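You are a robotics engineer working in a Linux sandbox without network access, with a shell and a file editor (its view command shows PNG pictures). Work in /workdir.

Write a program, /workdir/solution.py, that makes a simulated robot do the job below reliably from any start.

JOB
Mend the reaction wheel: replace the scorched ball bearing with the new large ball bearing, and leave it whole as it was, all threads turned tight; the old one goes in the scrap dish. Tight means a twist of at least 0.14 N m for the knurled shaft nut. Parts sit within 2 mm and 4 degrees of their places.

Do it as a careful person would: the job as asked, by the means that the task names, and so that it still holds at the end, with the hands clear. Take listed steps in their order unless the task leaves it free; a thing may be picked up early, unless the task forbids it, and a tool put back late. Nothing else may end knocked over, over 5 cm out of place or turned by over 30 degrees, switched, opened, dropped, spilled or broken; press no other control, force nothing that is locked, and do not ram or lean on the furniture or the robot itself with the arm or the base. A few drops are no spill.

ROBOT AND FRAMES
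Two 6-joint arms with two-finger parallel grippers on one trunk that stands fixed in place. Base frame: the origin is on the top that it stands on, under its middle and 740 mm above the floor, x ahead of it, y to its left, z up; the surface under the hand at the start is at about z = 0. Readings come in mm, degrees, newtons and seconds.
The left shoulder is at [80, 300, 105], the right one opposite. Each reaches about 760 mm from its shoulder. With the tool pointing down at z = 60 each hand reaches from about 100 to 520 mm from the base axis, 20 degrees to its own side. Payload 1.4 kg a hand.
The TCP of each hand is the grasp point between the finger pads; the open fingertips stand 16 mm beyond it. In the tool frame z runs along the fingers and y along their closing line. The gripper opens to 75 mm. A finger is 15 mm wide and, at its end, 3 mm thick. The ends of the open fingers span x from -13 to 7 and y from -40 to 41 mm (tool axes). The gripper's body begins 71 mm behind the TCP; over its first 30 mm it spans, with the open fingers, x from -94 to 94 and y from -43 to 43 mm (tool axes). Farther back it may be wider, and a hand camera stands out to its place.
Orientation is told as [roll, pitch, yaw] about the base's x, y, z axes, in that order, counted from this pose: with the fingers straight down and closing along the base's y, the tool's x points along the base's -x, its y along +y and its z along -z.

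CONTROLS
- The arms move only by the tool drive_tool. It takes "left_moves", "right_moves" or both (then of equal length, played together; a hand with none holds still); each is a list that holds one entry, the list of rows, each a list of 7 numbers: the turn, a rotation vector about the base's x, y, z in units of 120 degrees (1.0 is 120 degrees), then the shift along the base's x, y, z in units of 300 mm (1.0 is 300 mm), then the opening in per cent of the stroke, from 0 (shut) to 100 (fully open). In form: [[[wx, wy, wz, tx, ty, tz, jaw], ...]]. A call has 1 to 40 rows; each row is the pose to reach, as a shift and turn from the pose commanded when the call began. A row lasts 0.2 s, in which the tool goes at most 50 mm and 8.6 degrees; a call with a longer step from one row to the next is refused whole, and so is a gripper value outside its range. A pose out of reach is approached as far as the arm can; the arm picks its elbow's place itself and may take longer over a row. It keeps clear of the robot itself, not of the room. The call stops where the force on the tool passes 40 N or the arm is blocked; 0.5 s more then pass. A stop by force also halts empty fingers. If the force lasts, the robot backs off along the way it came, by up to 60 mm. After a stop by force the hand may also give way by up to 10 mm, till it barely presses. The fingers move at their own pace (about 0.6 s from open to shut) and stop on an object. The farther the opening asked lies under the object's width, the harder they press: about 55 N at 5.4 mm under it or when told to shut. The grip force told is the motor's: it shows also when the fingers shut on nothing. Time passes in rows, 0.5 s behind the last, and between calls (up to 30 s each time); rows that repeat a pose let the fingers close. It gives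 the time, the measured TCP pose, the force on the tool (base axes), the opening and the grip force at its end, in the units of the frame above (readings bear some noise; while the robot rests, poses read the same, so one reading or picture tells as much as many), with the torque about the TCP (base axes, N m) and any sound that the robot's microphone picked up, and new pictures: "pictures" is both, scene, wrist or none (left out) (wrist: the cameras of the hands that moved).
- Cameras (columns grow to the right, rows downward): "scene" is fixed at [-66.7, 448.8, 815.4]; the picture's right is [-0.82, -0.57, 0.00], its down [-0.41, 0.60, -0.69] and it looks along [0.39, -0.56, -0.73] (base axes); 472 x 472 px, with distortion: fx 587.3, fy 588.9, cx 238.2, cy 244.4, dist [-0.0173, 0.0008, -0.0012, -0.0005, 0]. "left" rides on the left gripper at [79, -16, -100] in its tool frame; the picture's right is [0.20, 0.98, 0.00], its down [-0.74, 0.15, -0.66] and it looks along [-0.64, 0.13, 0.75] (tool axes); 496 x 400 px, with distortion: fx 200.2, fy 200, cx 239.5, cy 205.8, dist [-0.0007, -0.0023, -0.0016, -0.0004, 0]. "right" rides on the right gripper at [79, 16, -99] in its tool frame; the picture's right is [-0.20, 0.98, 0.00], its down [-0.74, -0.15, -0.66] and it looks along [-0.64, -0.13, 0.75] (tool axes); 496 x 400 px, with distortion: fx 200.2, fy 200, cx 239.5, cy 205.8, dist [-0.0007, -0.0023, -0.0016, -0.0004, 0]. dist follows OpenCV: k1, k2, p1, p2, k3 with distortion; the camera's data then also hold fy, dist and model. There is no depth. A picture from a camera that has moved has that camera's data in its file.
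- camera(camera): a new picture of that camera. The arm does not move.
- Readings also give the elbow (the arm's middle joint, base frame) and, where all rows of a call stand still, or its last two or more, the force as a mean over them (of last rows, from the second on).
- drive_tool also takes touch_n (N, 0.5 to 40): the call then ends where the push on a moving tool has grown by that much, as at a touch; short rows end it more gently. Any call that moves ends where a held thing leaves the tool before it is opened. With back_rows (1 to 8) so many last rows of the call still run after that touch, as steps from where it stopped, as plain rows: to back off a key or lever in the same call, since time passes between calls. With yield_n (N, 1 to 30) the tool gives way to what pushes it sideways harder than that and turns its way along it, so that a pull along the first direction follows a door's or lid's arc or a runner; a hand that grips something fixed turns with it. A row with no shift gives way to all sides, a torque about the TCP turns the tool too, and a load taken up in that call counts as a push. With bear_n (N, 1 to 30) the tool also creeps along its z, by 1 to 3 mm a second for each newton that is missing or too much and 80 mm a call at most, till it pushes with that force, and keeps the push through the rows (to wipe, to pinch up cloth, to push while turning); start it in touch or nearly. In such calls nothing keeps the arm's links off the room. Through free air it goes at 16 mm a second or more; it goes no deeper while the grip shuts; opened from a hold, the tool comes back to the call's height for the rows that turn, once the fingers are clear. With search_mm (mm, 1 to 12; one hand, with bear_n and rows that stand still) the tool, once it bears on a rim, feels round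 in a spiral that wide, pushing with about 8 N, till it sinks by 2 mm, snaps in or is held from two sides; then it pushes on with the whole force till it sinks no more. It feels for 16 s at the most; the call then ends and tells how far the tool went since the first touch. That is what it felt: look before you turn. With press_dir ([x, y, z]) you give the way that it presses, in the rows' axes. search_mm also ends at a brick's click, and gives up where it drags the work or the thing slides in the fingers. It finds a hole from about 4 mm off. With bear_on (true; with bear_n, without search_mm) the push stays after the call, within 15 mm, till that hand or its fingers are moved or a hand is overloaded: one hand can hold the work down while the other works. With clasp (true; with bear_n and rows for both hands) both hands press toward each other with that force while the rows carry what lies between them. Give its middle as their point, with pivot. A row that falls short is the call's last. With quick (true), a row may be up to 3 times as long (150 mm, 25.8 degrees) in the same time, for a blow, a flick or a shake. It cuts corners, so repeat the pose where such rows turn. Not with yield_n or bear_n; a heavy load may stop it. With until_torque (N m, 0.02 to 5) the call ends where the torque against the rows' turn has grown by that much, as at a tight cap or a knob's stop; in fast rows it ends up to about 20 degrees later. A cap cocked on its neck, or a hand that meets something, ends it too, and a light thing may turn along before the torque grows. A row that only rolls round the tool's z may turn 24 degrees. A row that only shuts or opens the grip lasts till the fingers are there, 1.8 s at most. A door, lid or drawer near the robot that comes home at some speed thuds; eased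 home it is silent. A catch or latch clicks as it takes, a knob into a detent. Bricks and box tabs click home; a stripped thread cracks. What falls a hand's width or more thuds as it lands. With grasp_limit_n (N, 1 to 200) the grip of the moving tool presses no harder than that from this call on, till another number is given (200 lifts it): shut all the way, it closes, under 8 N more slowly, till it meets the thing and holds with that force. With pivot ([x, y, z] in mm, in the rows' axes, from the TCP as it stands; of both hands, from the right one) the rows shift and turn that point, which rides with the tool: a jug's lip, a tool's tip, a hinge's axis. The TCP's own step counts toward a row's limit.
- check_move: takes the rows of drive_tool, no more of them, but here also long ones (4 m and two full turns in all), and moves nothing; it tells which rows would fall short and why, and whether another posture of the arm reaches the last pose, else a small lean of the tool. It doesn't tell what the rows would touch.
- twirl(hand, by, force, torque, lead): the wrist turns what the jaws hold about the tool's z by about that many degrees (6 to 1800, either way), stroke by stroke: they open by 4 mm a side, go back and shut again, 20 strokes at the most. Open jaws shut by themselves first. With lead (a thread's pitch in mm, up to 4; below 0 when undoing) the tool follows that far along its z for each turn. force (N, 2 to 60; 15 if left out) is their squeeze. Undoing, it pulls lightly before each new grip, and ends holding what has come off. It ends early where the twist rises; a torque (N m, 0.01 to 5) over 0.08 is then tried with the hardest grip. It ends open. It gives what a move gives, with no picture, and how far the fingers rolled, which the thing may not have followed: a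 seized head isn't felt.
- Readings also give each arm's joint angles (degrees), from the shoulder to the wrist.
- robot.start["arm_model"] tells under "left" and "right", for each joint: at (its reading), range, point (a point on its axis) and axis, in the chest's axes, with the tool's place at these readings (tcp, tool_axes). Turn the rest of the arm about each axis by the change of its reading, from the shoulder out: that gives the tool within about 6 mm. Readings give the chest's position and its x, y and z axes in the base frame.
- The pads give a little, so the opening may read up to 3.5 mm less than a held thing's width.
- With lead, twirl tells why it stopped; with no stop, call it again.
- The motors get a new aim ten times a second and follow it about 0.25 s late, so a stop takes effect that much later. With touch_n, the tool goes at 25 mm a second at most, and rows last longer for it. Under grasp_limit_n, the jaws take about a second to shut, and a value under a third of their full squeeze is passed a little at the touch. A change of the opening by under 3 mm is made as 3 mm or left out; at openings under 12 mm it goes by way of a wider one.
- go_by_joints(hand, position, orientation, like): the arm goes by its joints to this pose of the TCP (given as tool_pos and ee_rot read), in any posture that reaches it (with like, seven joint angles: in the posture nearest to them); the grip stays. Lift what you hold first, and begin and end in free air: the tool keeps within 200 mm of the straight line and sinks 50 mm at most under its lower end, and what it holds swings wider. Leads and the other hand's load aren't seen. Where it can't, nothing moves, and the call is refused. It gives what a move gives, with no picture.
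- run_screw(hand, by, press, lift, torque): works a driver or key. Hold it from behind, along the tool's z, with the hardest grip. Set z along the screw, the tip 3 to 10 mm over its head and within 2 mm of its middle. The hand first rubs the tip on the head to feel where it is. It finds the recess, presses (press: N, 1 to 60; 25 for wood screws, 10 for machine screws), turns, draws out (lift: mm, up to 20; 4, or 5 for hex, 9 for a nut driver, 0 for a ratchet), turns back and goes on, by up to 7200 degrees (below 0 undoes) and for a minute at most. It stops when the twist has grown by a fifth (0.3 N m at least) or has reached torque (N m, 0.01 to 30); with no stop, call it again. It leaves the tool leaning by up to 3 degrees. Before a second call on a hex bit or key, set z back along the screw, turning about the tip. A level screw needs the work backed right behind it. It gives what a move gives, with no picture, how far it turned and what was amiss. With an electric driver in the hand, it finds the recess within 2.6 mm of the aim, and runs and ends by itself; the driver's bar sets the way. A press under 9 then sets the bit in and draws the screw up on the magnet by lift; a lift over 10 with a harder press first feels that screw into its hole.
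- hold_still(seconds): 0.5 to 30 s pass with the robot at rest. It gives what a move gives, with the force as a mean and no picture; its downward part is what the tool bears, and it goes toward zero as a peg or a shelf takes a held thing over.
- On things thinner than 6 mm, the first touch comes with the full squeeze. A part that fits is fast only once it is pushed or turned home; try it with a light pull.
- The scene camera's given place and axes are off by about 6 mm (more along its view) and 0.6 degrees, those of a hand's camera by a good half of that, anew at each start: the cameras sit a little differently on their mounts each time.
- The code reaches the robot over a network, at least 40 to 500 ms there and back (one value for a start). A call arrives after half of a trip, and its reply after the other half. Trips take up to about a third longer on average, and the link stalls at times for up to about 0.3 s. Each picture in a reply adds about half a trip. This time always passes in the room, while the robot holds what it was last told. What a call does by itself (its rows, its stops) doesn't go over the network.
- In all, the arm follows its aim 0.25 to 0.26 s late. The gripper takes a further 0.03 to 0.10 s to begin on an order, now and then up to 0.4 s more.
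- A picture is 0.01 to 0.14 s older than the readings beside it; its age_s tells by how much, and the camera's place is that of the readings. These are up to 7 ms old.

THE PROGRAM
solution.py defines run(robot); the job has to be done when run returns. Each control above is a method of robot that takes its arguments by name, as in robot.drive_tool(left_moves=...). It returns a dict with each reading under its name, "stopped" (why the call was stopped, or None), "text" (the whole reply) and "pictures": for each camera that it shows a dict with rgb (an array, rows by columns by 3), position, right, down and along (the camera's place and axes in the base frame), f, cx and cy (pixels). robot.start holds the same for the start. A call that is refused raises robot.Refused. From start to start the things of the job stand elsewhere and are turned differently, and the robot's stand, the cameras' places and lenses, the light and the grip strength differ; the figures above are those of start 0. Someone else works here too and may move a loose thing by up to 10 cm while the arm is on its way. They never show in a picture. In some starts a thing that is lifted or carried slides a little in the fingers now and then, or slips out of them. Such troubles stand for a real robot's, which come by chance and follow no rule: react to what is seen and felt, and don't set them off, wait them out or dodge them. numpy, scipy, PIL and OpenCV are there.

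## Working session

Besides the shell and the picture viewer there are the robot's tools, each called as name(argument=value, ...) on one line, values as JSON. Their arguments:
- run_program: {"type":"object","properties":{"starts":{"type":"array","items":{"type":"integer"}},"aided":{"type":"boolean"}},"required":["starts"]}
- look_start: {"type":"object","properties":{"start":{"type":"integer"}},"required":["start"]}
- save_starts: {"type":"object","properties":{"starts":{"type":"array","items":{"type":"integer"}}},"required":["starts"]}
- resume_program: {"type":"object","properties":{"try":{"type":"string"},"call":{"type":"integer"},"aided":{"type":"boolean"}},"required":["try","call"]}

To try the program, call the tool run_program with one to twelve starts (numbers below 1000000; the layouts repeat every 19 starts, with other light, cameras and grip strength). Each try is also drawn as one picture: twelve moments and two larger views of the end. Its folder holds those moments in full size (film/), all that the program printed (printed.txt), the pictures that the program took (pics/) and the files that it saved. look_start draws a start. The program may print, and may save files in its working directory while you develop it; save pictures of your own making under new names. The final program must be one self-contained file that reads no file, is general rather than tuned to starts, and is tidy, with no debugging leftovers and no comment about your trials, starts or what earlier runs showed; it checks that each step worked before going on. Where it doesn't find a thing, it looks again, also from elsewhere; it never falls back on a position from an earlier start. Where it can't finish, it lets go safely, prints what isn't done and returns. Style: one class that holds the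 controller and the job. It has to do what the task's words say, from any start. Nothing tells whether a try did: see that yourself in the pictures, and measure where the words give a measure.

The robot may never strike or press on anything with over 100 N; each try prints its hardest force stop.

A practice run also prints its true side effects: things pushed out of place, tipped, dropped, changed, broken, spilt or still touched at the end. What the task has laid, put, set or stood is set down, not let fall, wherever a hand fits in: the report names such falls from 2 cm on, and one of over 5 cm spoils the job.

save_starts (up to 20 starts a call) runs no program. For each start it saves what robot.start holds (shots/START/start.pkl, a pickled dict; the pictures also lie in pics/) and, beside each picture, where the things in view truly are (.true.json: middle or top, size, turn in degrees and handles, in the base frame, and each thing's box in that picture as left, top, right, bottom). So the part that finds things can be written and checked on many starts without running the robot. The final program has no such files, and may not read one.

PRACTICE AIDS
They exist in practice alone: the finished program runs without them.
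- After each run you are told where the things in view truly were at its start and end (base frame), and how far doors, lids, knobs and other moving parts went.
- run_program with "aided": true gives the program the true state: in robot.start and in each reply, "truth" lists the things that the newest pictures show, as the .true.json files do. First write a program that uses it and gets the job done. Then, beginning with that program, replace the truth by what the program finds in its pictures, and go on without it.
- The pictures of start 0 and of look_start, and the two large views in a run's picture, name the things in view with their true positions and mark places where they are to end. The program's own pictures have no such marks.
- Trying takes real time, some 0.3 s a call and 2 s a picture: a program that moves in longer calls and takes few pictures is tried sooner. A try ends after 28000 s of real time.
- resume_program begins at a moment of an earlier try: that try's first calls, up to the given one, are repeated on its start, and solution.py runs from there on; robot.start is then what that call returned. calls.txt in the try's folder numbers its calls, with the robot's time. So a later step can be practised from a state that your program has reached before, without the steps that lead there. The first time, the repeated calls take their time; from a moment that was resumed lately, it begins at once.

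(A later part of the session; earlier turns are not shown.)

```bash
cd /workdir/dev; cat p5_back.py p9_main.py; cat mk.py dbg.py ex_flip.py ex_tpl.py
```

```text
    # ---------------------------------------------------------------- on the shaft

    def over_seat(self, name, height=0.0):
        return self.on_shaft(name, height)[:3, 3]

    def load_height(self):
        return self.load_foot()[2] - PARTS[self.held.name].seat

    @staticmethod
    def clear_height(name):
        """How far over its seat a part has to be to pass over the rest of the wheel."""
        return SHAFT_TIP + (12 if name == 'cover' else 8) - PARTS[name].seat

    def shaft_grip(self, name):
        """The grip with the least lean in which the arm can lift a part clear of the wheel."""
        foot = self.over_seat(name, self.clear_height(name) + 10)
        for lean in range(0, 30, 2):
            if self.joints_for(self.hand_for(foot, self.grip_of(name, lean))) is not None:
                return self.grip_of(name, lean)
        raise RuntimeError('the wheel is out of reach')

    def above_shaft(self, name, grip):
        """Bring the open fingers over a part in the wheel, and look."""
        part = PARTS[name]
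        self.jaw = part.width + 16
        height = max(SHAFT_TIP - part.seat, part.top + self.stack.get(name, 0)) - part.toe + 10
        self.travel(self.over_seat(name, height), grip)
        views = []

        def goal_in(view):
            views.append(view)
            return self.reach(self.over_seat(name, height), grip)

        self.align(goal_in, 3.5)
        return views[-1]

    def grip_on_shaft(self, name):
        grip = self.shaft_grip(name)
        self.above_shaft(name, grip)

        def goal_in(view=None):
            return self.hand_for(self.on_shaft(name)[:3, 3], grip)

        self.go(goal_in(), speed=60, pictures='wrist')
        self.align(goal_in, 1.1)
        self.grasp(name, self.on_shaft(name))

    def slide(self, way):
        """Work the held part up (1) off its fit or down (-1) to its seat, harder while it stays."""
        name, height = self.held.name, self.load_height()
        part, force, step = PARTS[name], 0.0, 14.0
        while way < 0 or height < part.snug:
            target = max(height + way * step, -1)
            goal = self.hand_for(self.over_seat(name, target), self.held.pose)
            unhindered = self.go(goal, push=way * force - part.weight * (way < 0 < force),
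                                 speed=45, free=False, may_stop=force > 20)
            before, height = height, self.load_height()
            if height < part.snug:
                self.stack[name] = max(height, 0)
            if way * (height - before) > 4.5:
                step = 12
            elif force > 30 or not unhindered:
                break
            elif force and name not in self.stack:
                raise RuntimeError('the %s does not go on the shaft' % name)
            else:
                force, step = force + 6.7, 4
        else:
            return True
        self.go(self.hand_for(self.over_seat(name, height), self.held.pose), free=False)
        return False

    def pull_off(self, name):
        self.grip_on_shaft(name)
        if not self.slide(1):
            raise RuntimeError('the %s does not come off' % name)
        del self.stack[name]
        if name == 'flywheel':
            self.stack.pop('small bearing', None)
        self.go(self.reach(self.over_seat(name, self.clear_height(name)), self.held.pose), speed=70,
                free=False)

    def take(self, name):
        """Get a part into the hand from wherever it is."""
        if self.held:
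            return
        if name not in self.stack:
            self.fetch(name)
        elif name == 'nut':
            self.unscrew_nut()
        else:
            self.pull_off(name)

    def park(self, name):
        """Get a part out of the wheel and onto the table."""
        if not self.held and name not in self.stack:
            if name not in self.places:
                self.search(name)
            if not self.on_jig(self.places[name][:3, 3], PARTS[name].radius):
                return
        self.take(name)
        self.set_down()

    def check_shaft(self, view, name):
        """Note whether a view shows a part on the shaft, and tell whether it is home."""
        height = self.shaft_height(view, name)
        self.stack.pop(name, None)
        if height is not None:
            self.stack[name] = max(height, 0)
        return height is not None and height < HOME

    def press_on(self, name):
        """Put a part on the shaft and push it home, until it is seen there."""
        part = PARTS[name]
        if name in self.stack:
            self.grip_on_shaft(name)
        else:
            self.take(name)
            self.travel(self.over_seat(name, self.clear_height(name)), self.held.pose)
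            for gate in part.gates:
                def goal_in(view):
                    self.gauge(view, (0.8, 0.8, 0.8))
                    return self.reach(self.over_seat(name, gate), self.held.pose)

                if gate != part.gates[0]:
                    self.go(self.reach(self.over_seat(name, gate), self.held.pose), speed=50,
                            pictures='wrist')
                self.align(goal_in, 0.9 if gate == part.gates[-1] else 1.6, 2.5)
        self.slide(-1)
        self.release()
        if not self.check_shaft(self.above_shaft(name, self.shaft_grip(name)), name):
            raise RuntimeError('the %s is not home' % name)
        self.stack[name] = 0.0

    def see_to(self, name):
        """Fit a part that should have come back with another one, unless it is seen at home."""
        if self.held or not self.check_shaft(self.above_shaft(name, self.shaft_grip(name)), name):
            self.press_on(name)

    # ---------------------------------------------------------------- the nut

    def grip_nut(self, yaw, squeeze):
        """Open the fingers, roll them to yaw round the nut, measure its height and shut them."""
        grip, self.held = self.grip_of('nut'), None

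        def goal_in(view=None):
            height = view and self.nut_height(view, self.stack['nut'])
            if height is not None:
                self.stack['nut'] = height
            return self.hand_for(self.on_shaft('nut')[:3, 3] + UP * 0.5, grip, yaw)

        self.go(goal_in(), jaw=44, spin=110, quick=True, pictures='wrist')
        self.align(goal_in, 1.3, 1.2, 3)
        self.grasp('nut', self.on_shaft('nut'), squeeze)

    def roll_nut(self, height, yaw, spin=110, **options):
        goal = self.hand_for(self.over_seat('nut', height), self.held.pose, yaw)
        return self.go(goal, spin=spin, quick=True, free=False, **options)

    def unscrew_nut(self):
        """Undo the nut stroke by stroke, until a light pull takes it off."""
        self.above_shaft('nut', self.grip_of('nut'))
        for _ in range(18):
            self.grip_nut(-STROKE, 200)
            self.stack['nut'] += PITCH * STROKE / 180
            height = self.stack['nut']
            self.roll_nut(height, STROKE)
            if height > PARTS['nut'].snug - 0.7:
                before = self.load_height()
                self.roll_nut(height + 2, STROKE, push=6)
                if self.load_height() > before + 3.2:
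                    del self.stack['nut']
                    self.roll_nut(22, STROKE)
                    self.roll_nut(22, 0)
                    return
                self.roll_nut(height, STROKE)
        raise RuntimeError('the nut does not come off')

    def start_nut(self):
        """Set the held nut on the shaft's tip, trying until its hole slips over it."""
        nut = PARTS['nut']

        def centre(view, height):
            hole = self.nut_hole(view, pose(np.r_[self.load_foot()[:2], height]))
            if hole is not None:
                foot = hole - nut.top * (view.tool @ self.held.pose)[:3, 2]
                self.held.pose[:3, 3] = carry(np.linalg.inv(view.tool), foot)

        def goal_in(view):
            centre(view, self.load_foot()[2])
            return self.hand_for(self.over_seat('nut', nut.gates[0]), self.held.pose)

        self.travel(self.over_seat('nut', 18), self.held.pose)
        for _ in range(7):
            self.align(goal_in, 0.7, 1.8)
            self.roll_nut(nut.snug - 1, 0, speed=20, push=-2.5, pictures='wrist')
            view = self.look()
            height = self.nut_height(view, nut.snug)
            if (height is not None and height < nut.snug + 1.6
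                    and self.load_foot()[2] < SHAFT_TIP):
                centre(view, nut.seat + height)
                self.stack['nut'] = height
                return
            centre(view, SHAFT_TIP + 0.2)
            self.roll_nut(nut.gates[0] + 1, 0, pictures='wrist')
        raise RuntimeError('the nut does not go on the shaft')

    def meets_seat(self, swing):
        """Turn the nut on slowly by at most that angle; tell whether its seat stopped the hand."""
        yaw = max(self.yaw_of(self.held.pose) - swing, -STROKE)
        return not self.roll_nut(self.stack['nut'], yaw, min(swing / 2, 30), until_torque=TIGHT,
                                 may_stop=True)

    def screw_on(self, name):
        """Run the nut down until its seat has stopped the hand twice, and see it there."""
        if name not in self.stack:
            self.take(name)
            self.start_nut()
        else:
            self.above_shaft(name, self.grip_of(name))
        lead = PITCH * STROKE / 180
        for _ in range(20):
            if not self.held:
                self.grip_nut(STROKE, NUT_SQUEEZE)
            height = max(self.stack[name], 0)
            self.stack[name] = max(height - lead, 0)
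            if height > lead + 0.6:
                self.roll_nut(height - lead, -STROKE,
                              push=-2.5 * (height > PARTS[name].snug - 1.2))
            elif self.meets_seat(360 * height / PITCH + 110) and self.meets_seat(20):
                self.release(16)
                height = self.nut_height(self.look(), 0)
                if height is not None and height < 0.6:
                    self.rise(30)
                    return
            self.held = None
        raise RuntimeError('the nut does not get tight')

    # ---------------------------------------------------------------- the job

    def recover(self, name):
        """After a setback: empty the hand, and find out whether the part is in the wheel."""
        if self.held and name not in self.stack:
            if self.blocked and not self.on_jig(self.load_foot(), 0):
                self.snags.append(self.load_foot())
            self.rise(max(self.clear_height(name) - self.load_height(), 0))
            self.set_down()
            return
        self.held = None
        self.set_jaw(min(max(self.width, PARTS[name].width) + 14, 75))
        self.rise(max(140 - self.tool[2, 3], 0))
        if name not in self.places:
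            self.travel(self.over_seat('cover', 50), self.shaft_grip('cover'))
            self.check_shaft(self.look(), name)

    def persist(self, action, name):
        for attempt in range(ATTEMPTS):
            try:
                if attempt:
                    self.recover(name)
                return action(name)
            except SETBACKS as error:
                if attempt == ATTEMPTS - 1:
                    raise
                print('Trying again, as %s.' % error)

    def withdraw(self):
        """Put down or let go of what is held, and lift the hand clear."""
        if self.held and self.held.name not in self.stack:
            self.rise(max(self.clear_height(self.held.name) - self.load_height(), 0))
            self.set_down()
        self.held = None
        self.set_jaw(75)
        self.rise(max(165 - self.tool[2, 3], 0))

    def steps(self):
        plan = [('take the cover off', self.park, 'cover'),
                ('take the nut off', self.park, 'nut'),
                ('take the flywheel off', self.park, 'flywheel'),
                ('scrap the old bearing', self.scrap, 'old bearing'),
                ('fit the new bearing', self.press_on, 'new bearing'),
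                ('fit the flywheel', self.press_on, 'flywheel'),
                ('fit the small bearing', self.see_to, 'small bearing'),
                ('tighten the nut', self.screw_on, 'nut'),
                ('fit the cover', self.press_on, 'cover')]
        return [('find the things', self.survey)] + [
            (text, partial(self.persist, action, name)) for text, action, name in plan]

    def work(self):
        steps = self.steps()
        try:
            while steps:
                steps[0][1]()
                del steps[0]
            print('The wheel is mended.')
        except SETBACKS as error:
            print('Stopped, as %s. Not done: %s.' % (error, ', '.join(text for text, _ in steps)))
        try:
            self.withdraw()
        except SETBACKS as error:
            print('The hand is not clear, as %s.' % error)


def run(robot):
    WheelMender(robot).work()
"""python3 dev/mk.py [resume=RUN:CALL] [stop=NAME] [extra=FILE] [final]"""
import sys; sys.path.insert(0,'/workdir/dev')
import build
a=dict(x.split('=') if '=' in x else (x,1) for x in sys.argv[1:]); src=build.source()
if 'final' not in a:
    r=a.get('resume'); r=r and (r.split(':')[0],int(r.split(':')[1]))
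    src+='\n\nextra=None\n'+(open(a['extra']).read() if 'extra' in a else '')+f"\nimport sys; sys.path.insert(0,'/workdir/dev')\nimport dbg\nrun=dbg.make(globals(),{r!r},{a.get('stop')!r},extra,{eval('dict('+a['drop'].replace(':','=')+')') if 'drop' in a else None!r})\n"
open('/workdir/solution.py','w').write(src); compile(src,'s','exec')
"""development wrapper: logging, checkpoints, resuming"""
import sys,pickle,types,os,traceback,copy,json
import numpy as np
np.set_printoptions(precision=2,suppress=True,linewidth=220)
def f(a,n=1): return '['+' '.join(f'{x:.{n}f}' for x in np.ravel(a))+']'
NAMES={'cover':'wheel cover','nut':'knurled shaft nut','flywheel':'flywheel','small bearing':'small ball bearing','old bearing':'scorched ball bearing','new bearing':'large ball bearing','dish':'scrap dish'}
def make(G,resume=None,stop=None,extra=None,DROP=None):
    W=G['WheelMender']; gap=G['gap']
    class Dev(W):
        n=0
        def __init__(s,robot):
            s.views=[]; s.true={}
            if resume:
                s.__dict__.update(pickle.load(open(f'/workdir/runs/{resume[0]}/ck_{resume[1]}.pkl','rb'))); s.robot=robot; s.now['pictures']={}
            else: W.__init__(s,robot); s.note_true(robot.start)
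        def note_true(s,o):
            for t in o.get('truth',[]) or []:
                if 'centre' in t: s.true[t['name']]=t
        opening=False; dropped=0; rng=None
        def drive(s,aims,*a,**k):
            h=s.held
            if DROP and h and h.name not in s.stack and s.jaw==0 and s.dropped<DROP.get('max',4):
                if s.rng is None: s.rng=np.random.default_rng(int(abs(s.robot.start['left_tool_pos'][2])*1000+abs(s.robot.start['right_tool_pos'][0])*10+s.robot.start['pictures']['scene']['rgb'].sum()%9973 if 'scene' in s.robot.start.get('pictures',{}) else 0)+DROP.get('salt',0))
                if not hasattr(h,'fuse'): h.fuse=int(s.rng.integers(2,DROP.get('rows',36))) if s.rng.random()<DROP.get(h.name.split()[0],0) else 10**9
                if h.fuse<min(len(aims),38):
                    s.opening=True; s.dropped+=1; h.fuse,n=10**9,h.fuse
                    k.pop('pictures',None); W.drive(s,(aims+aims[-1:]*2)[:n+2],*a,**k); s.opening=False
                    print('## drop',h.name,'at',f(s.rel(s.tool@h.pose),0),'call',s.n)
                    s.call('hold_still',seconds=0.5)
                    return W.drive(s,[s.aim]*4)
                h.fuse-=len(aims)
            return W.drive(s,aims,*a,**k)
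        def inspect(s,name,point):
            n=s.n; r=W.inspect(s,name,point); t=s.true.get(NAMES[name]); o=s.true.get('wheel0'); T=s.places.get(name)
            est='-' if T is None else f(G['carry'](T,[0,0,G['PARTS'][name].top/2])-s.jig[:3,3],0)+' tilt %.0f'%G['angle'](T[:3,2],G['UP'])
            print('## inspect',name,f'{n}-{s.n}','at',f((point-s.jig[:3,3])[:2],0),'est',est,'true',t and o and f(np.array(t['centre'])-[*o['centre'][:2],0],0)+' tilt %.0f'%t['tilt']); return r
        def hold_for(s,name,T):
            y,g=W.hold_for(s,name,T); print(('## ' if abs(s.lean_in(g))>1 else '   ')+'hold',name,'yaw %.0f lean %.0f'%(y,s.lean_in(g))); return y,g
        def call(s,control,**k):
            if s.opening and control=='drive_tool':
                for row in k[s.hand+'_moves'][0][-2:]: row[6]=(G['PARTS'][s.held.name].width+5)/.75
            o=W.call(s,control,**k); s.n+=1; s.note_true(o)
            ex=[l for l in o['text'].split('\n') if not l.startswith(('left_','right_','clock','chest','left joints','right joints','truth','{','picture'))and l.strip()]
            ex=[l[:160] for l in ex if 'png' not in l]
            if ex or o['stopped']: print('   !!',s.n,o['stopped'],ex)
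            return o
        def rel(s,T): return (np.linalg.inv(s.jig)@T)[:3,3]
        def go(s,*goals,**k):
            mot=lambda T:s.solve(T,s.q,s.chain)[0]
            a0=mot(s.aim); m0=mot(s.read_pose(s.hand)); q0=s.q; t0=s.now['clock']; b0,l0=s.bias.copy(),s.lag.copy()
            r=W.go(s,*goals,**k); o=s.now
            open('joints.txt','a').write(json.dumps(dict(n=s.n,dt=o['clock']-t0,a0=list(a0),m0=list(m0),a1=list(mot(s.aim)),m1=list(mot(s.read_pose(s.hand))),want=list(s.solve(goals[-1],s.q)[0]),q0=list(q0),q1=list(s.q),free=k.get('free',True),force=s.force[2],bias=list(b0),lag=list(l0),ok=bool(r)))+'\n')
            print(f" {s.n} t{o['clock']:.0f} go",f(s.rel(goals[-1])),'miss',f(gap(goals[-1],s.tool)),'F',f(o[s.hand+'_contact_force']),'Tz %.2f w %.1f'%(o[s.hand+'_ft_torque'][2],s.width),{a:b for a,b in k.items() if a in('push','jaw')} or '')
            return r
        def set_jaw(s,w,**k):
            T=s.tool; r=W.set_jaw(s,w,**k); print(f" {s.n} jaw",w,'->',s.width,s.now[s.hand+'_grip_force'],'moved',f(gap(s.tool,T))); return r
        def register(s,v,*a):
            T=np.linalg.inv(s.jig)@s.true_chain(v.q)[0]; r=W.register(s,v,*a)
            print('     reg',r,f(gap(np.linalg.inv(s.jig)@v.tool,T),2) if r else '')
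            d=copy.copy(v); d.image=v.image.astype(np.float16); d.held=copy.deepcopy(v.held); d.jig=s.jig; d.n=s.n; d.mount=s.mount.copy(); d.true=copy.deepcopy(s.true); d.stack=dict(s.stack); s.views.append(d)
            return r
        def fit_part(s,v,name,T,*a,**k):
            r=W.fit_part(s,v,name,T,*a,**k); z=r.pose[:3,2]
            if a[0]==(5,6,10): return r
            print('     fit',name,r.count,'%.2f'%r.share,'at',f(s.rel(r.pose),2),'tilt',f(np.degrees(z[:2])),'moved',f(gap(r.pose,T)[:5]),'sd',f(np.sqrt(np.diag(r.doubt))[:5],2)); return r
        def nut_height(s,v,g):
            r=W.nut_height(s,v,g); print('     nut height',r and round(r,2),'guess %.2f'%g); return r
        def shaft_height(s,v,n):
            r=W.shaft_height(s,v,n); print('     shaft height',n,r and round(r,2)); return r
        def see_dish(s,v):
            r=W.see_dish(s,v); print('     dish',r and (r.count,round(r.share,2),f(s.rel(r.pose)),round(gap(r.pose,np.eye(4))[5]))); return r
        def recover(s,n):
            s.check('recover'); W.recover(s,n); s.check('recovered')
        def truths(s):
            o=s.true.get('wheel0') or s.true.get('wheel cover')
            if o:
                s.true.setdefault('wheel0',o)
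                print('   TRUTH',' | '.join(f"{n[:9]} {f(np.array(t['centre'][:2])-o['centre'][:2],0)} z{t['foot_top_z'][0]:.0f} tilt{t['tilt']}" for n,t in s.true.items() if n[:4] not in('leaf','whee','meta','wris') or n=='wheel cover'))
        def check(s,name):
            d={k:v for k,v in s.__dict__.items() if k not in('robot','views')}; d['now']={k:v for k,v in s.now.items() if k!='pictures'}
            pickle.dump(d,open(f'ck_{s.n}.pkl','wb')); print(f"== {name}: checkpoint {s.n} t={s.now['clock']:.0f} bias",f(s.bias,2),'lag',f(s.lag,2),'err',f(s.error[:6]),'jig',f(s.error[18:]),{k:f(s.rel(v)[:2],0) for k,v in s.places.items()}); s.truths()
        def steps(s):
            out=[]; on=not resume; 
            def wrap(i,name,fn):
                def g():
                    s.stage=i; s.check(name); fn()
                return name,g
            for i,(name,fn) in enumerate(W.steps(s)):
                if name==stop: break
                if not resume or i>=s.stage: out.append(wrap(i,name,fn))
            s.last_stage=i+(name!=stop)
            return out
    def run(robot):
        out=sys.stdout; sys.stdout=open('log.txt','w')
        try: run2(robot)
        finally:
            sys.stdout.close(); sys.stdout=out; L=open('log.txt').read().split('\n')
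            keep=[]
            for i,l in enumerate(L):
                if l.startswith(('Trying','Stopped','The ','Traceback','##')) or 'Error' in l: keep.append(l[:200])
                if l.startswith('== recover:') and not DROP: keep+=[l[:36],L[i+1][:260]]
            print('\n'.join(keep[:40]+[l[:260] for l in L[-2:-1]]))
    def run2(robot):
        m=Dev(robot)
        try:
            if extra is None or not getattr(extra,'only',0): m.work(); m.stage=m.last_stage
            if extra: m.check('extra'); extra(m)
            m.check('end')
        except Exception: traceback.print_exc(file=sys.stdout); m.check('failed')
        finally: pickle.dump(m.views,open('views.pkl','wb'))
    return run
EX={'take the nut off':[('nut',1)]}; MAXD=4
ATTEMPTS=4
def _exercise(s,name):
    s.take(name)
    s.travel(s.over_seat(name,s.clear_height(name)),s.held.pose)
    s.rise(2)
    s.set_down()
_steps=WheelMender.steps
def _more(s):
    out=[]
    for text,fn in _steps(s):
        out.append((text,fn))
        for name,count in EX.get(text,[]):
            def again(name=name):
                if s.dropped<MAXD: s.persist(partial(_exercise,s),name)
            out+=[('exercise '+name,again)]*count
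    return out
WheelMender.steps=_more
_ex=_exercise
def _exercise(s,name):
    if not getattr(s,'flipped',0):
        s.flipped=1; W=type(s)
        s.hold_for=lambda n,T: W.hold_for(s,n,turned_over(n,T))
        try:
            for _ in range(2):
                s.pick_up('nut'); s.held.pose=turned_over('nut',s.held.pose); s.gauge=lambda *a:None; s.set_down(); del s.gauge; s.forget('nut')
        finally: del s.hold_for
        print('## sabotaged')
    _ex(s,name)
ATTEMPTS=4
def _exercise(s,name):
    s.take(name)
    s.travel(s.over_seat(name,s.clear_height(name)),s.held.pose)
    s.rise(2)
    s.set_down()
_steps=WheelMender.steps
def _more(s):
    out=[]
    for text,fn in _steps(s):
        out.append((text,fn))
        for name,count in EX.get(text,[]):
            def again(name=name):
                if s.dropped<MAXD: s.persist(partial(_exercise,s),name)
            out+=[('exercise '+name,again)]*count
    return out
WheelMender.steps=_more
```

```bash
cd /workdir/runs; grep -n -v '^     \(reg\|fit\)' 022_start0/log.txt | tail -120 | cut -c1-220
```

```text
3: 1 t3 go [211.8 -468.7 185.0] miss [-0.6 1.3 -1.7 0.3 0.1 -0.1] F [-0.1 1.6 -1.9] Tz -0.04 w 75.1 
4: 2 t6 go [240.9 396.2 200.0] miss [-0.4 1.6 -0.0 0.0 -0.2 0.2] F [0.0 -0.3 -1.8] Tz 0.01 w 75.1 {'jaw': 75}
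5: 3 t9 go [264.9 300.0 200.0] miss [-0.0 0.6 1.0 0.6 -0.5 0.1] F [-1.1 0.7 -1.2] Tz 0.01 w 75.1 {'jaw': 75}
6: 4 t12 go [237.4 197.5 200.0] miss [-0.0 -0.3 1.0 -0.2 0.0 0.1] F [-0.6 -0.1 -1.2] Tz 0.03 w 75.1 {'jaw': 75}
7: 5 t14 go [177.5 132.1 200.0] miss [-1.3 1.2 -0.4 0.4 0.1 -0.3] F [-0.2 0.3 -0.9] Tz 0.03 w 75.1 {'jaw': 75}
8: 6 t17 go [95.5 98.1 200.0] miss [0.7 0.5 0.1 0.2 0.2 0.3] F [0.8 0.1 -0.4] Tz -0.03 w 75.1 {'jaw': 75}
14:     dish None
15:     dish None
16:     dish (103, np.float64(0.94), '[50.3 -291.1 -8.8]', 91)
17:     dish (50, np.float64(1.0), '[48.3 -288.5 -1.1]', 91)
18:     dish (81, np.float64(0.96), '[49.8 -291.8 -0.3]', 91)
22:== take the cover off: checkpoint 6 t=17 bias [-0.16 -0.17 -0.09 0.13 0.13 0.02] lag [0.60 0.65 0.65 0.15 0.26 0.64] err [-0.1 0.2 -0.2 2.8 1.2 1.3] jig [263.9 83.6 1.2] {'dish': '[50 -291]', 'new bearing': '[-88 -119
23:   TRUTH large bal [-88 -120] z0 tilt0 | wheel cov [0 0] z18 tilt0 | scrap dis [50 -290] z0 tilt0
24: 7 t25 go [-1.1 1.3 130.4] miss [-0.4 -2.9 -0.7 -0.2 0.4 -0.4] F [-2.2 1.7 -0.6] Tz -0.04 w 45.9 
26: 8 t26 go [-1.1 1.3 130.4] miss [-0.5 -1.3 -0.3 0.1 -0.0 0.1] F [-1.5 1.9 -1.4] Tz -0.04 w 45.9 
28: 9 t28 go [-1.1 1.3 104.9] miss [2.2 -0.9 0.9 -0.4 -0.5 0.1] F [1.6 0.0 2.2] Tz -0.03 w 45.9 
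30: 10 t30 go [-1.1 1.3 104.9] miss [-0.5 1.6 -1.7 0.1 0.1 -0.2] F [-2.6 2.4 -1.4] Tz -0.07 w 45.9 
32: 11 jaw 0 -> 28.9 55.3 moved [0.3 0.1 0.1 -0.0 -0.1 0.0]
33:   !! 12 None ['heard: pop']
34: 12 t33 go [-0.4 0.3 120.5] miss [-2.6 2.5 -3.6 0.8 0.9 -0.2] F [0.1 0.8 -2.4] Tz 0.06 w 28.9 {'push': 0.0}
35: 13 t35 go [-0.4 0.3 175.5] miss [-0.6 1.5 0.3 0.2 -0.0 0.1] F [-1.5 3.1 -3.3] Tz -0.02 w 28.9 
36: 14 t39 go [18.7 173.8 104.5] miss [-1.2 -2.8 -0.7 -0.3 0.4 -0.0] F [-0.3 0.7 0.1] Tz 0.04 w 28.9 
40: 15 t42 go [20.1 174.8 86.3] miss [1.1 -0.2 -2.9 -0.1 -0.7 0.1] F [-2.2 0.2 7.3] Tz 0.03 w 28.9 {'push': -3.0}
41: 16 jaw 42 -> 41.9 0.1 moved [0.1 -0.0 0.4 -0.0 -0.1 0.0]
42: 17 t45 go [19.1 175.0 121.0] miss [-0.6 1.3 -1.3 0.1 0.1 0.1] F [-0.7 1.1 -0.6] Tz 0.01 w 41.9 
43:== take the nut off: checkpoint 17 t=45 bias [0.13 0.15 -0.11 -0.10 -0.19 0.12] lag [0.43 0.83 0.65 0.31 0.29 0.47] err [-0.1 0.3 -0.3 2.7 0.6 0.4] jig [261.8 80.3 0.3] {'dish': '[57 -287]', 'new bearing': '[-83 -117]
44:   TRUTH large bal [-88 -120] z0 tilt0 | wheel cov [19 174] z0 tilt0 | scrap dis [50 -290] z0 tilt0 | flywheel [0 0] z27 tilt0 | small bal [0 0] z54 tilt0 | knurled s [0 0] z65 tilt0
45: 18 t48 go [-0.7 0.7 105.0] miss [1.6 1.9 3.1 0.1 -0.6 -0.0] F [-2.0 2.0 0.6] Tz -0.03 w 44.8 
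47: 19 t50 go [-0.7 0.7 105.0] miss [-0.4 1.2 1.6 -0.2 -0.4 0.3] F [-1.2 0.5 -3.7] Tz 0.02 w 44.8 
49: 20 t53 go [0.9 0.4 84.0] miss [-0.4 -0.8 -3.5 0.4 0.5 -0.5] F [3.3 -2.3 1.0] Tz 0.00 w 44.8 {'jaw': 44}
51:     nut height -0.46 guess 0.00
52: 21 t54 go [0.9 0.4 83.5] miss [1.1 -1.3 -0.5 -0.0 0.1 0.3] F [-0.9 -0.9 0.6] Tz 0.01 w 44.8 
54:     nut height -0.1 guess -0.46
55: 22 t56 go [0.9 0.4 83.9] miss [0.3 -0.5 2.6 -0.5 -0.3 0.0] F [-1.3 2.7 -0.3] Tz -0.01 w 44.8 
57:     nut height 0.37 guess -0.10
58: 23 t57 go [0.9 0.4 84.4] miss [-1.0 -0.2 -0.3 0.2 0.2 -0.2] F [0.6 -2.0 -0.1] Tz -0.01 w 44.8 
60:     nut height -0.07 guess 0.37
61: 24 jaw 0 -> 26.7 55.0 moved [-0.7 0.9 1.7 -0.0 0.0 -0.1]
62: 25 t63 go [-0.1 -1.7 86.2] miss [0.6 -0.2 0.8 -0.2 -0.3 0.1] F [2.9 -0.4 -0.1] Tz -0.07 w 26.7 
63: 26 t67 go [0.9 0.4 84.7] miss [-0.3 1.0 -1.0 0.1 0.1 -0.1] F [0.7 -1.3 1.0] Tz 0.05 w 43.5 {'jaw': 44}
65:     nut height 0.72 guess 0.70
66: 27 t69 go [0.9 0.4 84.7] miss [0.5 0.2 -0.8 0.2 -0.0 0.1] F [0.9 -1.5 0.0] Tz 0.01 w 43.5 
68:     nut height 0.78 guess 0.72
69: 28 jaw 0 -> 26.5 54.9 moved [-0.1 0.4 -0.8 0.1 0.1 -0.0]
70: 29 t74 go [0.0 -1.1 85.4] miss [0.3 0.1 0.7 0.2 -0.3 0.3] F [-0.1 -1.2 -1.4] Tz -0.07 w 26.5 
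71: 30 t79 go [0.9 0.4 85.5] miss [-0.1 -0.1 -0.1 -0.2 -0.0 -0.1] F [0.6 -2.4 1.2] Tz 0.04 w 44.3 {'jaw': 44}
73:     nut height 1.27 guess 1.54
74: 31 jaw 0 -> 27.0 55.2 moved [0.1 0.8 -0.1 0.1 0.0 0.1]
75: 32 t84 go [-0.4 -1.9 86.3] miss [-0.0 0.0 0.6 0.1 -0.1 -0.1] F [4.6 -0.7 1.1] Tz -0.07 w 26.7 
76: 33 t89 go [0.9 0.4 86.0] miss [0.1 0.3 -0.2 0.0 -0.0 -0.2] F [1.4 -1.5 0.1] Tz 0.04 w 43.7 {'jaw': 44}
78:     nut height 2.06 guess 2.04
79: 34 jaw 0 -> 26.7 55.2 moved [-0.2 0.8 0.1 -0.2 -0.1 -0.2]
80: 35 t95 go [0.3 -0.8 87.0] miss [0.4 0.1 0.9 -0.1 -0.2 0.7] F [1.3 -0.2 -0.7] Tz -0.10 w 26.5 
81: 36 t99 go [0.9 0.4 86.8] miss [-0.9 -0.7 0.2 -0.0 -0.0 -0.0] F [0.2 -1.4 -0.1] Tz 0.03 w 44.6 {'jaw': 44}
83:     nut height 2.7 guess 2.82
84: 37 jaw 0 -> 26.5 55.2 moved [0.1 0.4 0.4 -0.0 -0.0 -0.2]
85: 38 t105 go [-0.3 -1.5 87.9] miss [1.2 1.0 0.5 0.4 -0.6 0.7] F [1.1 -1.7 0.3] Tz -0.03 w 26.5 
86: 39 t110 go [0.9 0.4 87.5] miss [0.6 -0.1 0.1 0.0 0.0 -0.1] F [0.7 -1.8 -0.2] Tz 0.05 w 44.3 {'jaw': 44}
88:     nut height 3.47 guess 3.46
89: 40 jaw 0 -> 26.7 54.8 moved [-0.0 0.3 -0.1 -0.1 -0.0 -0.4]
90: 41 t115 go [0.2 -1.2 88.2] miss [1.6 0.8 0.3 0.5 -0.6 0.8] F [1.7 -0.9 0.9] Tz -0.07 w 26.7 
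91: 42 t120 go [0.9 0.4 88.2] miss [-0.1 0.5 -0.6 0.1 0.1 0.1] F [0.8 -1.2 -0.2] Tz -0.02 w 43.7 {'jaw': 44}
93:     nut height 4.55 guess 4.23
94: 43 jaw 0 -> 26.7 55.2 moved [-0.3 0.8 0.0 0.1 0.0 -0.0]
95: 44 t126 go [-0.5 -1.2 89.5] miss [0.3 0.9 0.6 0.2 -0.2 0.7] F [1.5 -0.4 1.1] Tz -0.03 w 26.7 
96: 45 t130 go [0.9 0.4 89.3] miss [-0.0 0.3 -0.4 0.1 0.0 0.1] F [0.7 -2.4 0.0] Tz 0.01 w 43.5 {'jaw': 44}
98:     nut height 5.26 guess 5.32
99: 46 jaw 0 -> 26.5 54.9 moved [-0.2 0.5 -0.6 0.2 0.1 0.0]
100: 47 t136 go [-0.1 -1.1 89.9] miss [0.4 0.3 0.3 0.0 -0.2 0.5] F [0.2 -0.5 1.3] Tz -0.08 w 26.2 
101: 48 t141 go [0.9 0.4 90.0] miss [0.5 -0.7 0.3 0.1 0.1 -0.1] F [0.0 -2.1 1.7] Tz 0.03 w 44.3 {'jaw': 44}
103:     nut height 5.77 guess 6.03
104: 49 jaw 0 -> 26.7 54.8 moved [0.5 0.1 0.5 -0.1 -0.1 -0.3]
105: 50 t146 go [0.1 -1.3 91.3] miss [1.1 0.7 0.3 0.5 -0.4 0.7] F [1.0 0.0 -1.0] Tz -0.08 w 26.7 
106: 51 t148 go [0.1 -1.3 93.3] miss [0.6 1.1 1.2 0.5 -0.4 0.6] F [0.0 0.2 -9.5] Tz -0.03 w 26.7 {'push': 6}
107: 52 t149 go [0.1 -1.3 91.3] miss [1.1 0.1 0.4 0.2 -0.5 0.5] F [-0.6 1.6 -2.7] Tz -0.06 w 26.7 
108: 53 t153 go [0.9 0.4 90.5] miss [0.1 0.2 0.1 -0.1 0.0 0.1] F [0.6 -1.1 -0.4] Tz 0.01 w 43.7 {'jaw': 44}
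110:     nut height 6.71 guess 6.53
111: 54 jaw 0 -> 26.7 55.0 moved [0.4 0.8 -0.5 0.1 0.1 -0.0]
112: 55 t160 go [-0.0 -1.1 90.3] miss [0.8 0.7 -0.2 0.1 -0.4 0.4] F [2.5 -1.0 0.3] Tz -0.05 w 26.7 
113: 56 t161 go [-0.0 -1.1 92.3] miss [-2.6 6.1 -10.7 2.4 1.1 -0.1] F [0.3 0.5 -2.0] Tz -0.03 w 26.7 {'push': 6}
114: 57 t162 go [-0.0 -1.1 104.9] miss [-0.5 1.6 0.9 0.3 -0.1 0.6] F [-1.0 0.9 -0.4] Tz 0.02 w 26.7 
115: 58 t165 go [-1.1 0.4 104.9] miss [-0.8 0.5 0.2 -0.0 -0.0 0.0] F [-0.4 1.0 0.0] Tz 0.05 w 26.7 
116: 59 t168 go [-118.5 5.8 33.9] miss [2.8 2.2 -2.7 -0.1 -0.4 0.0] F [-0.1 -0.7 0.3] Tz 0.00 w 26.7 
120: 60 t170 go [-117.3 5.8 17.2] miss [0.4 -1.1 -1.4 -0.3 -0.3 -0.1] F [-0.9 -0.3 6.7] Tz 0.01 w 26.7 {'push': -1.5}
121: 61 jaw 40 -> 39.4 0.0 moved [-0.2 -0.2 -0.2 -0.2 0.3 -0.1]
122: 62 t173 go [-118.0 6.8 45.9] miss [-1.3 0.4 -0.0 0.2 0.1 0.2] F [-0.6 0.7 -1.8] Tz 0.03 w 39.7 
123:== exercise nut: checkpoint 62 t=173 bias [-0.31 0.04 0.11 -0.31 -0.06 -0.39] lag [0.32 0.57 0.66 0.34 0.28 0.50] err [-0.1 0.3 -0.1 2.6 0.9 0.6] jig [262.1 80.8 0.5] {'dish': '[56 -288]', 'new bearing': '[-84 -117]'
124:   TRUTH large bal [-88 -120] z0 tilt0 | wheel cov [19 174] z0 tilt0 | scrap dis [50 -290] z0 tilt0 | flywheel [0 0] z27 tilt0 | small bal [0 0] z54 tilt0 | knurled s [-116 7] z0 tilt0
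125:## hold nut yaw -45 lean -35
126: 63 t179 go [-119.5 1.8 54.6] miss [0.9 0.1 -0.1 0.0 -0.2 0.3] F [-0.3 -0.3 0.9] Tz 0.04 w 47.5 
139: 64 t181 go [-118.2 1.9 22.0] miss [-1.1 -2.3 0.2 0.0 -0.1 -0.1] F [0.2 -1.6 0.9] Tz 0.01 w 47.5 
142:   !! 65 None ["left hand out of reach, approached as far as the arm can: row 1 (row 1: the arm would meet the robot's body; short by 6.0 mm and 1.0 degrees)"]
143:Trying again, as a move was cut short: left hand out of reach, approached as far as the arm can.
144:== recover: checkpoint 65 t=182 bias [-0.26 0.27 -0.19 -0.16 -0.01 -0.21] lag [0.29 0.70 0.49 0.26 0.25 0.40] err [-0.0 0.4 -0.1 2.5 0.9 0.6] jig [261.9 80.3 0.3] {'dish': '[57 -287]', 'new bearing': '[-84 -117]', 'c
145:   TRUTH large bal [-88 -120] z0 tilt0 | wheel cov [19 174] z0 tilt0 | scrap dis [50 -290] z0 tilt0 | flywheel [0 0] z27 tilt0 | small bal [0 0] z54 tilt0 | knurled s [-116 7] z0 tilt0
146: 66 jaw 61.5 -> 61.6 0.1 moved [-0.0 0.4 -0.6 0.2 0.0 0.0]
147:   !! 67 None ["left hand out of reach, approached as far as the arm can: row 2 (row 2: the arm would meet the robot's body; short by 12.0 mm and 2.0 degrees)"]
148:Trying again, as a move was cut short: left hand out of reach, approached as far as the arm can.
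149:== recover: checkpoint 67 t=186 bias [-0.26 0.27 -0.19 -0.16 -0.01 -0.21] lag [0.29 0.70 0.49 0.26 0.25 0.40] err [-0.0 0.4 -0.1 2.5 0.9 0.6] jig [261.9 80.3 0.3] {'dish': '[57 -287]', 'new bearing': '[-84 -117]', 'c
150:   TRUTH large bal [-88 -120] z0 tilt0 | wheel cov [19 174] z0 tilt0 | scrap dis [50 -290] z0 tilt0 | flywheel [0 0] z27 tilt0 | small bal [0 0] z54 tilt0 | knurled s [-116 7] z0 tilt0
151: 68 jaw 75 -> 74.5 0.1 moved [-1.0 0.6 0.2 0.1 0.3 0.2]
152: 69 t190 go [-117.9 6.0 140.0] miss [-1.3 2.5 2.6 -0.1 -0.5 0.0] F [0.5 0.2 0.1] Tz -0.05 w 74.5 
153:== recovered: checkpoint 69 t=190 bias [-0.26 0.27 -0.19 -0.16 -0.01 -0.21] lag [0.29 0.70 0.49 0.26 0.25 0.40] err [-0.0 0.4 -0.1 2.5 0.9 0.6] jig [261.9 80.3 0.3] {'dish': '[57 -287]', 'new bearing': '[-84 -117]', 
154:   TRUTH large bal [-86 -120] z0 tilt0 | wheel cov [19 174] z0 tilt0 | scrap dis [50 -290] z0 tilt0 | flywheel [0 0] z27 tilt0 | small bal [0 0] z54 tilt0 | knurled s [-116 7] z0 tilt0
155:   hold nut yaw -45 lean -0
156: 70 t194 go [-115.8 7.3 55.3] miss [-1.4 1.3 2.8 -0.3 -0.1 -0.2] F [-0.3 -0.9 0.8] Tz -0.04 w 47.5 
163: 71 t196 go [-115.3 7.9 21.1] miss [-0.3 0.5 1.2 -0.0 0.0 -0.0] F [1.0 0.7 0.8] Tz -0.03 w 47.5 
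166: 72 jaw 0 -> 26.7 55.0 moved [-0.1 0.9 -0.7 0.2 0.0 -0.0]
167: 73 t200 go [-114.6 9.5 36.9] miss [-0.3 1.0 0.6 0.1 0.0 -0.0] F [0.2 -0.3 -2.0] Tz 0.03 w 26.7 
171: 74 t206 go [-1.3 1.5 100.0] miss [0.4 0.9 -0.8 -0.2 0.3 0.5] F [1.2 -1.4 1.1] Tz -0.02 w 26.7 
172: 75 t207 go [-1.8 0.6 102.8] miss [-0.3 -0.1 0.7 -0.0 0.0 -0.1] F [-1.7 1.3 -2.4] Tz -0.01 w 26.7 
173: 76 t210 go [-117.1 7.3 33.0] miss [0.8 0.9 0.4 -0.0 -0.2 -0.5] F [-0.6 0.1 0.8] Tz 0.05 w 26.7 
177: 77 t213 go [-117.1 7.2 16.9] miss [1.1 -0.8 -1.7 -0.1 -0.1 -0.0] F [-0.6 -1.6 5.9] Tz 0.01 w 26.7 {'push': -1.5}
178: 78 jaw 40 -> 39.4 0.2 moved [0.3 -0.5 -0.4 -0.1 -0.0 -0.1]
179: 79 t216 go [-117.9 7.5 45.7] miss [-1.3 1.2 0.9 0.1 0.1 0.2] F [-0.4 0.2 -0.4] Tz -0.03 w 39.7 
180:The wheel is mended.
181: 80 jaw 75 -> 74.5 0.1 moved [0.1 -0.1 0.2 -0.1 -0.0 -0.1]
182: 81 t220 go [-116.5 6.2 165.0] miss [-1.8 0.3 1.4 0.3 0.1 0.2] F [0.2 2.4 -1.9] Tz -0.04 w 74.5 
183:== end: checkpoint 81 t=220 bias [-0.15 -0.23 0.03 0.07 -0.07 -0.36] lag [0.23 0.43 0.61 0.18 0.25 0.33] err [-0.0 0.5 -0.1 2.5 0.9 0.6] jig [261.5 80.4 0.4] {'dish': '[57 -287]', 'new bearing': '[-83 -117]', 'cover'
184:   TRUTH large bal [-86 -120] z0 tilt0 | wheel cov [19 174] z0 tilt0 | scrap dis [50 -290] z0 tilt0 | flywheel [0 0] z27 tilt0 | small bal [0 0] z54 tilt0 | knurled s [-115 7] z0 tilt0
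```

```bash
cd /workdir/runs; grep -n -v '^     \(reg\|fit\|nut h\)' 022_start14/log.txt | sed -n '/exercise nut/,$p' | cut -c1-260; sed -n 125,142p 022_start0/log.txt | cut -c1-200
```

```text
119:== exercise nut: checkpoint 59 t=156 bias [-0.05 0.06 -0.04 -0.12 0.09 -0.34] lag [0.39 0.59 0.59 0.47 0.36 0.54] err [-0.5 0.2 -0.8 -2.9 0.7 1.5] jig [237.8 131.9 0.9] {'dish': '[33 -173]', 'new bearing': '[-137 -59]', 'cover': '[51 258]', 'nut': '[-106 -
120:   TRUTH large bal [-134 -60] z0 tilt0 | wheel cov [48 258] z0 tilt0 | scrap dis [37 -171] z0 tilt0 | flywheel [0 0] z27 tilt0 | small bal [0 0] z54 tilt0 | knurled s [-103 -139] z0 tilt0
121:## hold nut yaw 60 lean -25
122: 60 t161 go [-102.6 -140.6 55.1] miss [-0.6 -0.9 0.6 -0.1 0.1 0.2] F [-1.1 1.4 0.4] Tz 0.02 w 47.6 
131: 61 t164 go [-101.1 -141.1 22.7] miss [0.6 -0.1 0.4 0.0 0.0 0.1] F [0.6 -0.1 0.6] Tz -0.01 w 47.6 
134: 62 jaw 0 -> 26.8 49.7 moved [0.0 -0.1 -0.1 -0.0 -0.0 -0.0]
135: 63 t166 go [-102.4 -141.0 40.7] miss [-0.1 0.3 2.0 -0.1 -0.1 -0.0] F [-0.1 1.3 -1.3] Tz -0.06 w 26.8 
139: 64 t172 go [-106.6 -130.4 39.0] miss [0.1 -0.6 0.5 -0.4 0.3 0.1] F [-0.3 -0.7 1.3] Tz 0.01 w 26.8 
141: 65 t174 go [-106.9 -129.9 23.0] miss [-0.5 1.0 -0.2 -0.1 -0.1 -0.0] F [-1.7 1.6 5.1] Tz -0.02 w 26.8 {'push': -1.5}
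142: 66 jaw 40 -> 39.6 0.1 moved [-0.8 3.5 -3.5 0.6 0.3 0.2]
143: 67 t176 go [-107.1 -127.4 47.2] miss [-0.1 1.4 -1.5 0.5 0.0 0.1] F [0.4 -0.6 -1.1] Tz -0.02 w 40.0 
144: 68 t181 go [-99.2 -136.3 63.5] miss [-1.6 1.1 -0.9 0.4 0.4 -0.0] F [0.0 -0.2 1.6] Tz 0.02 w 74.8 
146: 69 t186 go [-105.7 -134.3 63.5] miss [0.4 0.2 0.3 -0.0 -0.1 0.2] F [0.8 0.7 1.3] Tz -0.03 w 74.8 
148: 70 t190 go [-106.8 -138.3 64.7] miss [0.6 -0.2 0.4 0.0 -0.2 -0.0] F [-0.6 1.2 2.1] Tz -0.04 w 74.8 
150:## inspect nut 67-70 at [-102 -143] est [-99 -161 10] tilt 0 true [-99 -159 7] tilt 0
151:## hold nut yaw -60 lean -25
152: 71 t199 go [-104.3 -161.5 58.1] miss [0.4 -0.5 -2.0 0.2 0.0 0.2] F [-0.2 3.3 -0.5] Tz -0.01 w 48.0 
172:   !! 72 None ["left hand out of reach, approached as far as the arm can: row 4 (row 4: the arm would meet the robot's body; short by 9.0 mm and 0.0 degrees)"]
173:Trying again, as a move was cut short: left hand out of reach, approached as far as the arm can.
174:== recover: checkpoint 72 t=201 bias [-0.19 0.27 -0.22 -0.05 -0.17 -0.09] lag [0.33 0.71 0.63 0.46 0.41 0.54] err [-0.6 0.1 -0.3 -3.5 0.7 1.5] jig [237.8 131.6 0.9] {'dish': '[33 -173]', 'new bearing': '[-137 -59]', 'cover': '[51 258]', 'nut': '[-102 -157]
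175:   TRUTH large bal [-134 -60] z0 tilt0 | wheel cov [48 258] z0 tilt0 | scrap dis [37 -171] z0 tilt0 | flywheel [0 0] z27 tilt0 | small bal [0 0] z54 tilt0 | knurled s [-99 -159] z0 tilt0
176: 73 jaw 62.0 -> 62.0 0.1 moved [-0.0 0.2 -0.5 0.1 -0.0 0.0]
177: 74 t204 go [-105.3 -158.9 140.0] miss [1.0 0.0 7.0 -0.7 -0.5 -0.1] F [-0.1 -1.2 -0.2] Tz 0.00 w 62.0 
178:== recovered: checkpoint 74 t=204 bias [-0.19 0.27 -0.22 -0.05 -0.17 -0.09] lag [0.33 0.71 0.63 0.46 0.41 0.54] err [-0.6 0.1 -0.3 -3.5 0.7 1.5] jig [237.8 131.6 0.9] {'dish': '[33 -173]', 'new bearing': '[-137 -59]', 'cover': '[51 258]', 'nut': '[-102 -15
179:   TRUTH large bal [-134 -60] z0 tilt0 | wheel cov [48 258] z0 tilt0 | scrap dis [37 -171] z0 tilt0 | flywheel [0 0] z27 tilt0 | small bal [0 0] z54 tilt0 | knurled s [-99 -159] z0 tilt0
180:   hold nut yaw 0 lean -0
181: 75 t209 go [-102.5 -156.2 60.3] miss [1.0 -0.6 6.8 -0.3 -0.9 -0.3] F [-1.1 -0.5 0.9] Tz 0.02 w 48.0 
194: 76 t211 go [-100.8 -157.5 21.9] miss [0.9 -0.2 3.0 -0.2 -0.8 -0.2] F [-1.4 0.2 4.4] Tz 0.01 w 47.6 
197: 77 t212 go [-100.7 -158.0 20.0] miss [0.6 -0.5 1.5 -0.3 -0.7 0.2] F [0.0 -2.2 2.1] Tz 0.03 w 47.6 
200: 78 t214 go [-100.6 -158.0 19.8] miss [0.3 -0.8 1.8 -0.0 -0.5 0.2] F [1.0 -2.0 0.9] Tz -0.02 w 48.0 
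203: 79 t215 go [-100.5 -157.8 19.5] miss [-0.4 -1.0 1.3 -0.4 0.2 0.2] F [0.7 0.8 -0.7] Tz -0.01 w 48.0 
206: 80 jaw 0 -> 26.8 49.8 moved [0.3 -0.1 0.1 0.0 -0.2 0.3]
207: 81 t218 go [-99.6 -157.2 35.8] miss [-0.1 0.5 1.2 0.3 0.1 0.0] F [-0.1 2.6 -1.1] Tz -0.01 w 26.8 
211: 82 t221 go [-1.6 1.1 100.2] miss [-1.1 -3.6 1.2 -0.3 0.6 0.0] F [0.5 -0.1 1.3] Tz 0.01 w 26.8 
212: 83 t222 go [-0.4 4.6 101.0] miss [0.1 -0.5 2.0 -0.1 0.1 -0.0] F [0.6 -0.8 -0.5] Tz -0.01 w 26.8 
213: 84 t226 go [17.1 128.4 33.2] miss [-1.0 -0.4 1.6 0.0 -0.4 -0.0] F [0.0 -0.1 0.1] Tz 0.01 w 26.8 
217: 85 t228 go [16.8 128.7 17.3] miss [-0.9 -1.4 -0.5 0.4 0.0 -0.0] F [0.5 0.9 4.0] Tz 0.01 w 26.8 {'push': -1.5}
218: 86 jaw 40 -> 39.6 0.1 moved [1.1 4.6 0.7 1.6 -0.5 -0.0]
219: 87 t231 go [18.8 134.7 46.0] miss [-1.8 0.4 1.1 0.2 0.8 -0.0] F [1.0 -0.3 -0.4] Tz 0.00 w 39.6 
220:The wheel is mended.
221: 88 jaw 75 -> 74.8 0.0 moved [0.0 -0.0 0.4 0.0 0.1 0.0]
222: 89 t235 go [20.7 134.2 165.0] miss [1.2 -0.4 0.9 0.2 0.8 -0.0] F [0.0 1.1 -1.2] Tz -0.01 w 74.8 
223:== end: checkpoint 89 t=235 bias [0.36 -0.53 -0.78 0.59 0.47 0.56] lag [0.24 0.62 0.35 0.15 0.40 0.45] err [-0.6 0.4 -0.4 -3.4 0.6 1.4] jig [238.0 131.1 0.8] {'dish': '[33 -172]', 'new bearing': '[-137 -59]', 'cover': '[50 259]', 'nut': '[20 130]'}
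224:   TRUTH large bal [-134 -60] z0 tilt0 | wheel cov [48 258] z0 tilt0 | scrap dis [37 -171] z0 tilt0 | flywheel [0 0] z27 tilt0 | small bal [0 0] z54 tilt0 | knurled s [20 129] z0 tilt0
## hold nut yaw -45 lean -35
 63 t179 go [-119.5 1.8 54.6] miss [0.9 0.1 -0.1 0.0 -0.2 0.3] F [-0.3 -0.3 0.9] Tz 0.04 w 47.5 
     reg True [0.65 -1.54 -2.08 -0.21 -0.21 0.16]
     fit nut 53 0.91 at [-116.27 6.41 2.38] tilt [-0.0 0.0] moved [1.4 -0.1 2.4 -0.0 -0.0] sd [0.11 0.09 0.53 0.30 0.30]
     fit nut 0 0.00 at [-329.99 -101.83 0.00] tilt [0.0 0.0] moved [11.6 14.0 0.0 0.0 0.0] sd [4.00 4.00 2.50 0.30 0.30]
     fit nut 16 0.28 at [5.54 -233.66 -1.83] tilt [-0.0 -0.1] moved [-10.8 13.4 -1.8 0.1 -0.0] sd [1.11 1.97 1.34 0.29 0.29]
     fit nut 14 0.24 at [52.04 -256.90 0.50] tilt [-0.1 0.1] moved [1.5 -0.5 0.5 -0.1 -0.1] sd [1.77 2.44 1.46 0.28 0.29]
     fit nut 15 0.26 at [52.39 -257.28 0.25] tilt [-0.0 0.1] moved [-7.4 -8.6 0.3 -0.1 -0.0] sd [1.77 2.44 1.46 0.28 0.29]
     fit nut 8 0.16 at [98.11 -254.87 0.09] tilt [0.1 -0.0] moved [10.7 -16.0 0.1 0.0 0.1] sd [2.07 2.30 1.39 0.29 0.29]
     fit nut 13 0.37 at [-26.46 -146.29 -0.12] tilt [0.0 0.0] moved [1.0 -5.6 -0.1 -0.0 0.0] sd [1.19 1.61 1.63 0.30 0.30]
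     fit nut 8 0.25 at [-152.99 -77.79 2.02] tilt [0.0 -0.0] moved [-5.6 -1.1 2.0 0.0 0.0] sd [0.34 1.10 2.06 0.30 0.30]
     fit nut 53 0.91 at [-116.27 6.41 2.38] tilt [-0.0 0.0] moved [0.0 0.3 2.4 -0.0 -0.0] sd [0.11 0.09 0.53 0.30 0.30]
     fit nut 12 0.29 at [-15.17 119.54 -0.72] tilt [0.0 -0.0] moved [12.9 -5.2 -0.7 0.0 0.0] sd [1.04 0.89 1.49 0.29 0.30]
     fit nut 5 0.12 at [-234.02 145.25 0.03] tilt [-0.0 0.0] moved [-0.7 -8.7 0.0 -0.0 -0.0] sd [1.30 1.50 1.98 0.30 0.30]
 64 t181 go [-118.2 1.9 22.0] miss [-1.1 -2.3 0.2 0.0 -0.1 -0.1] F [0.2 -1.6 0.9] Tz 0.01 w 47.5 
     reg True [0.64 0.41 0.03 0.09 0.07 0.06]
     fit nut 33 0.57 at [-116.20 6.35 1.26] tilt [0.0 -0.0] moved [-0.2 -0.2 -1.1 0.0 0.0] sd [0.13 0.09 0.65 0.30 0.30]
   !! 65 None ["left hand out of reach, approached as far as the arm can: row 1 (row 1: the arm would meet the robot's body; short by 6.0 mm and 1.0 degrees)"]
```

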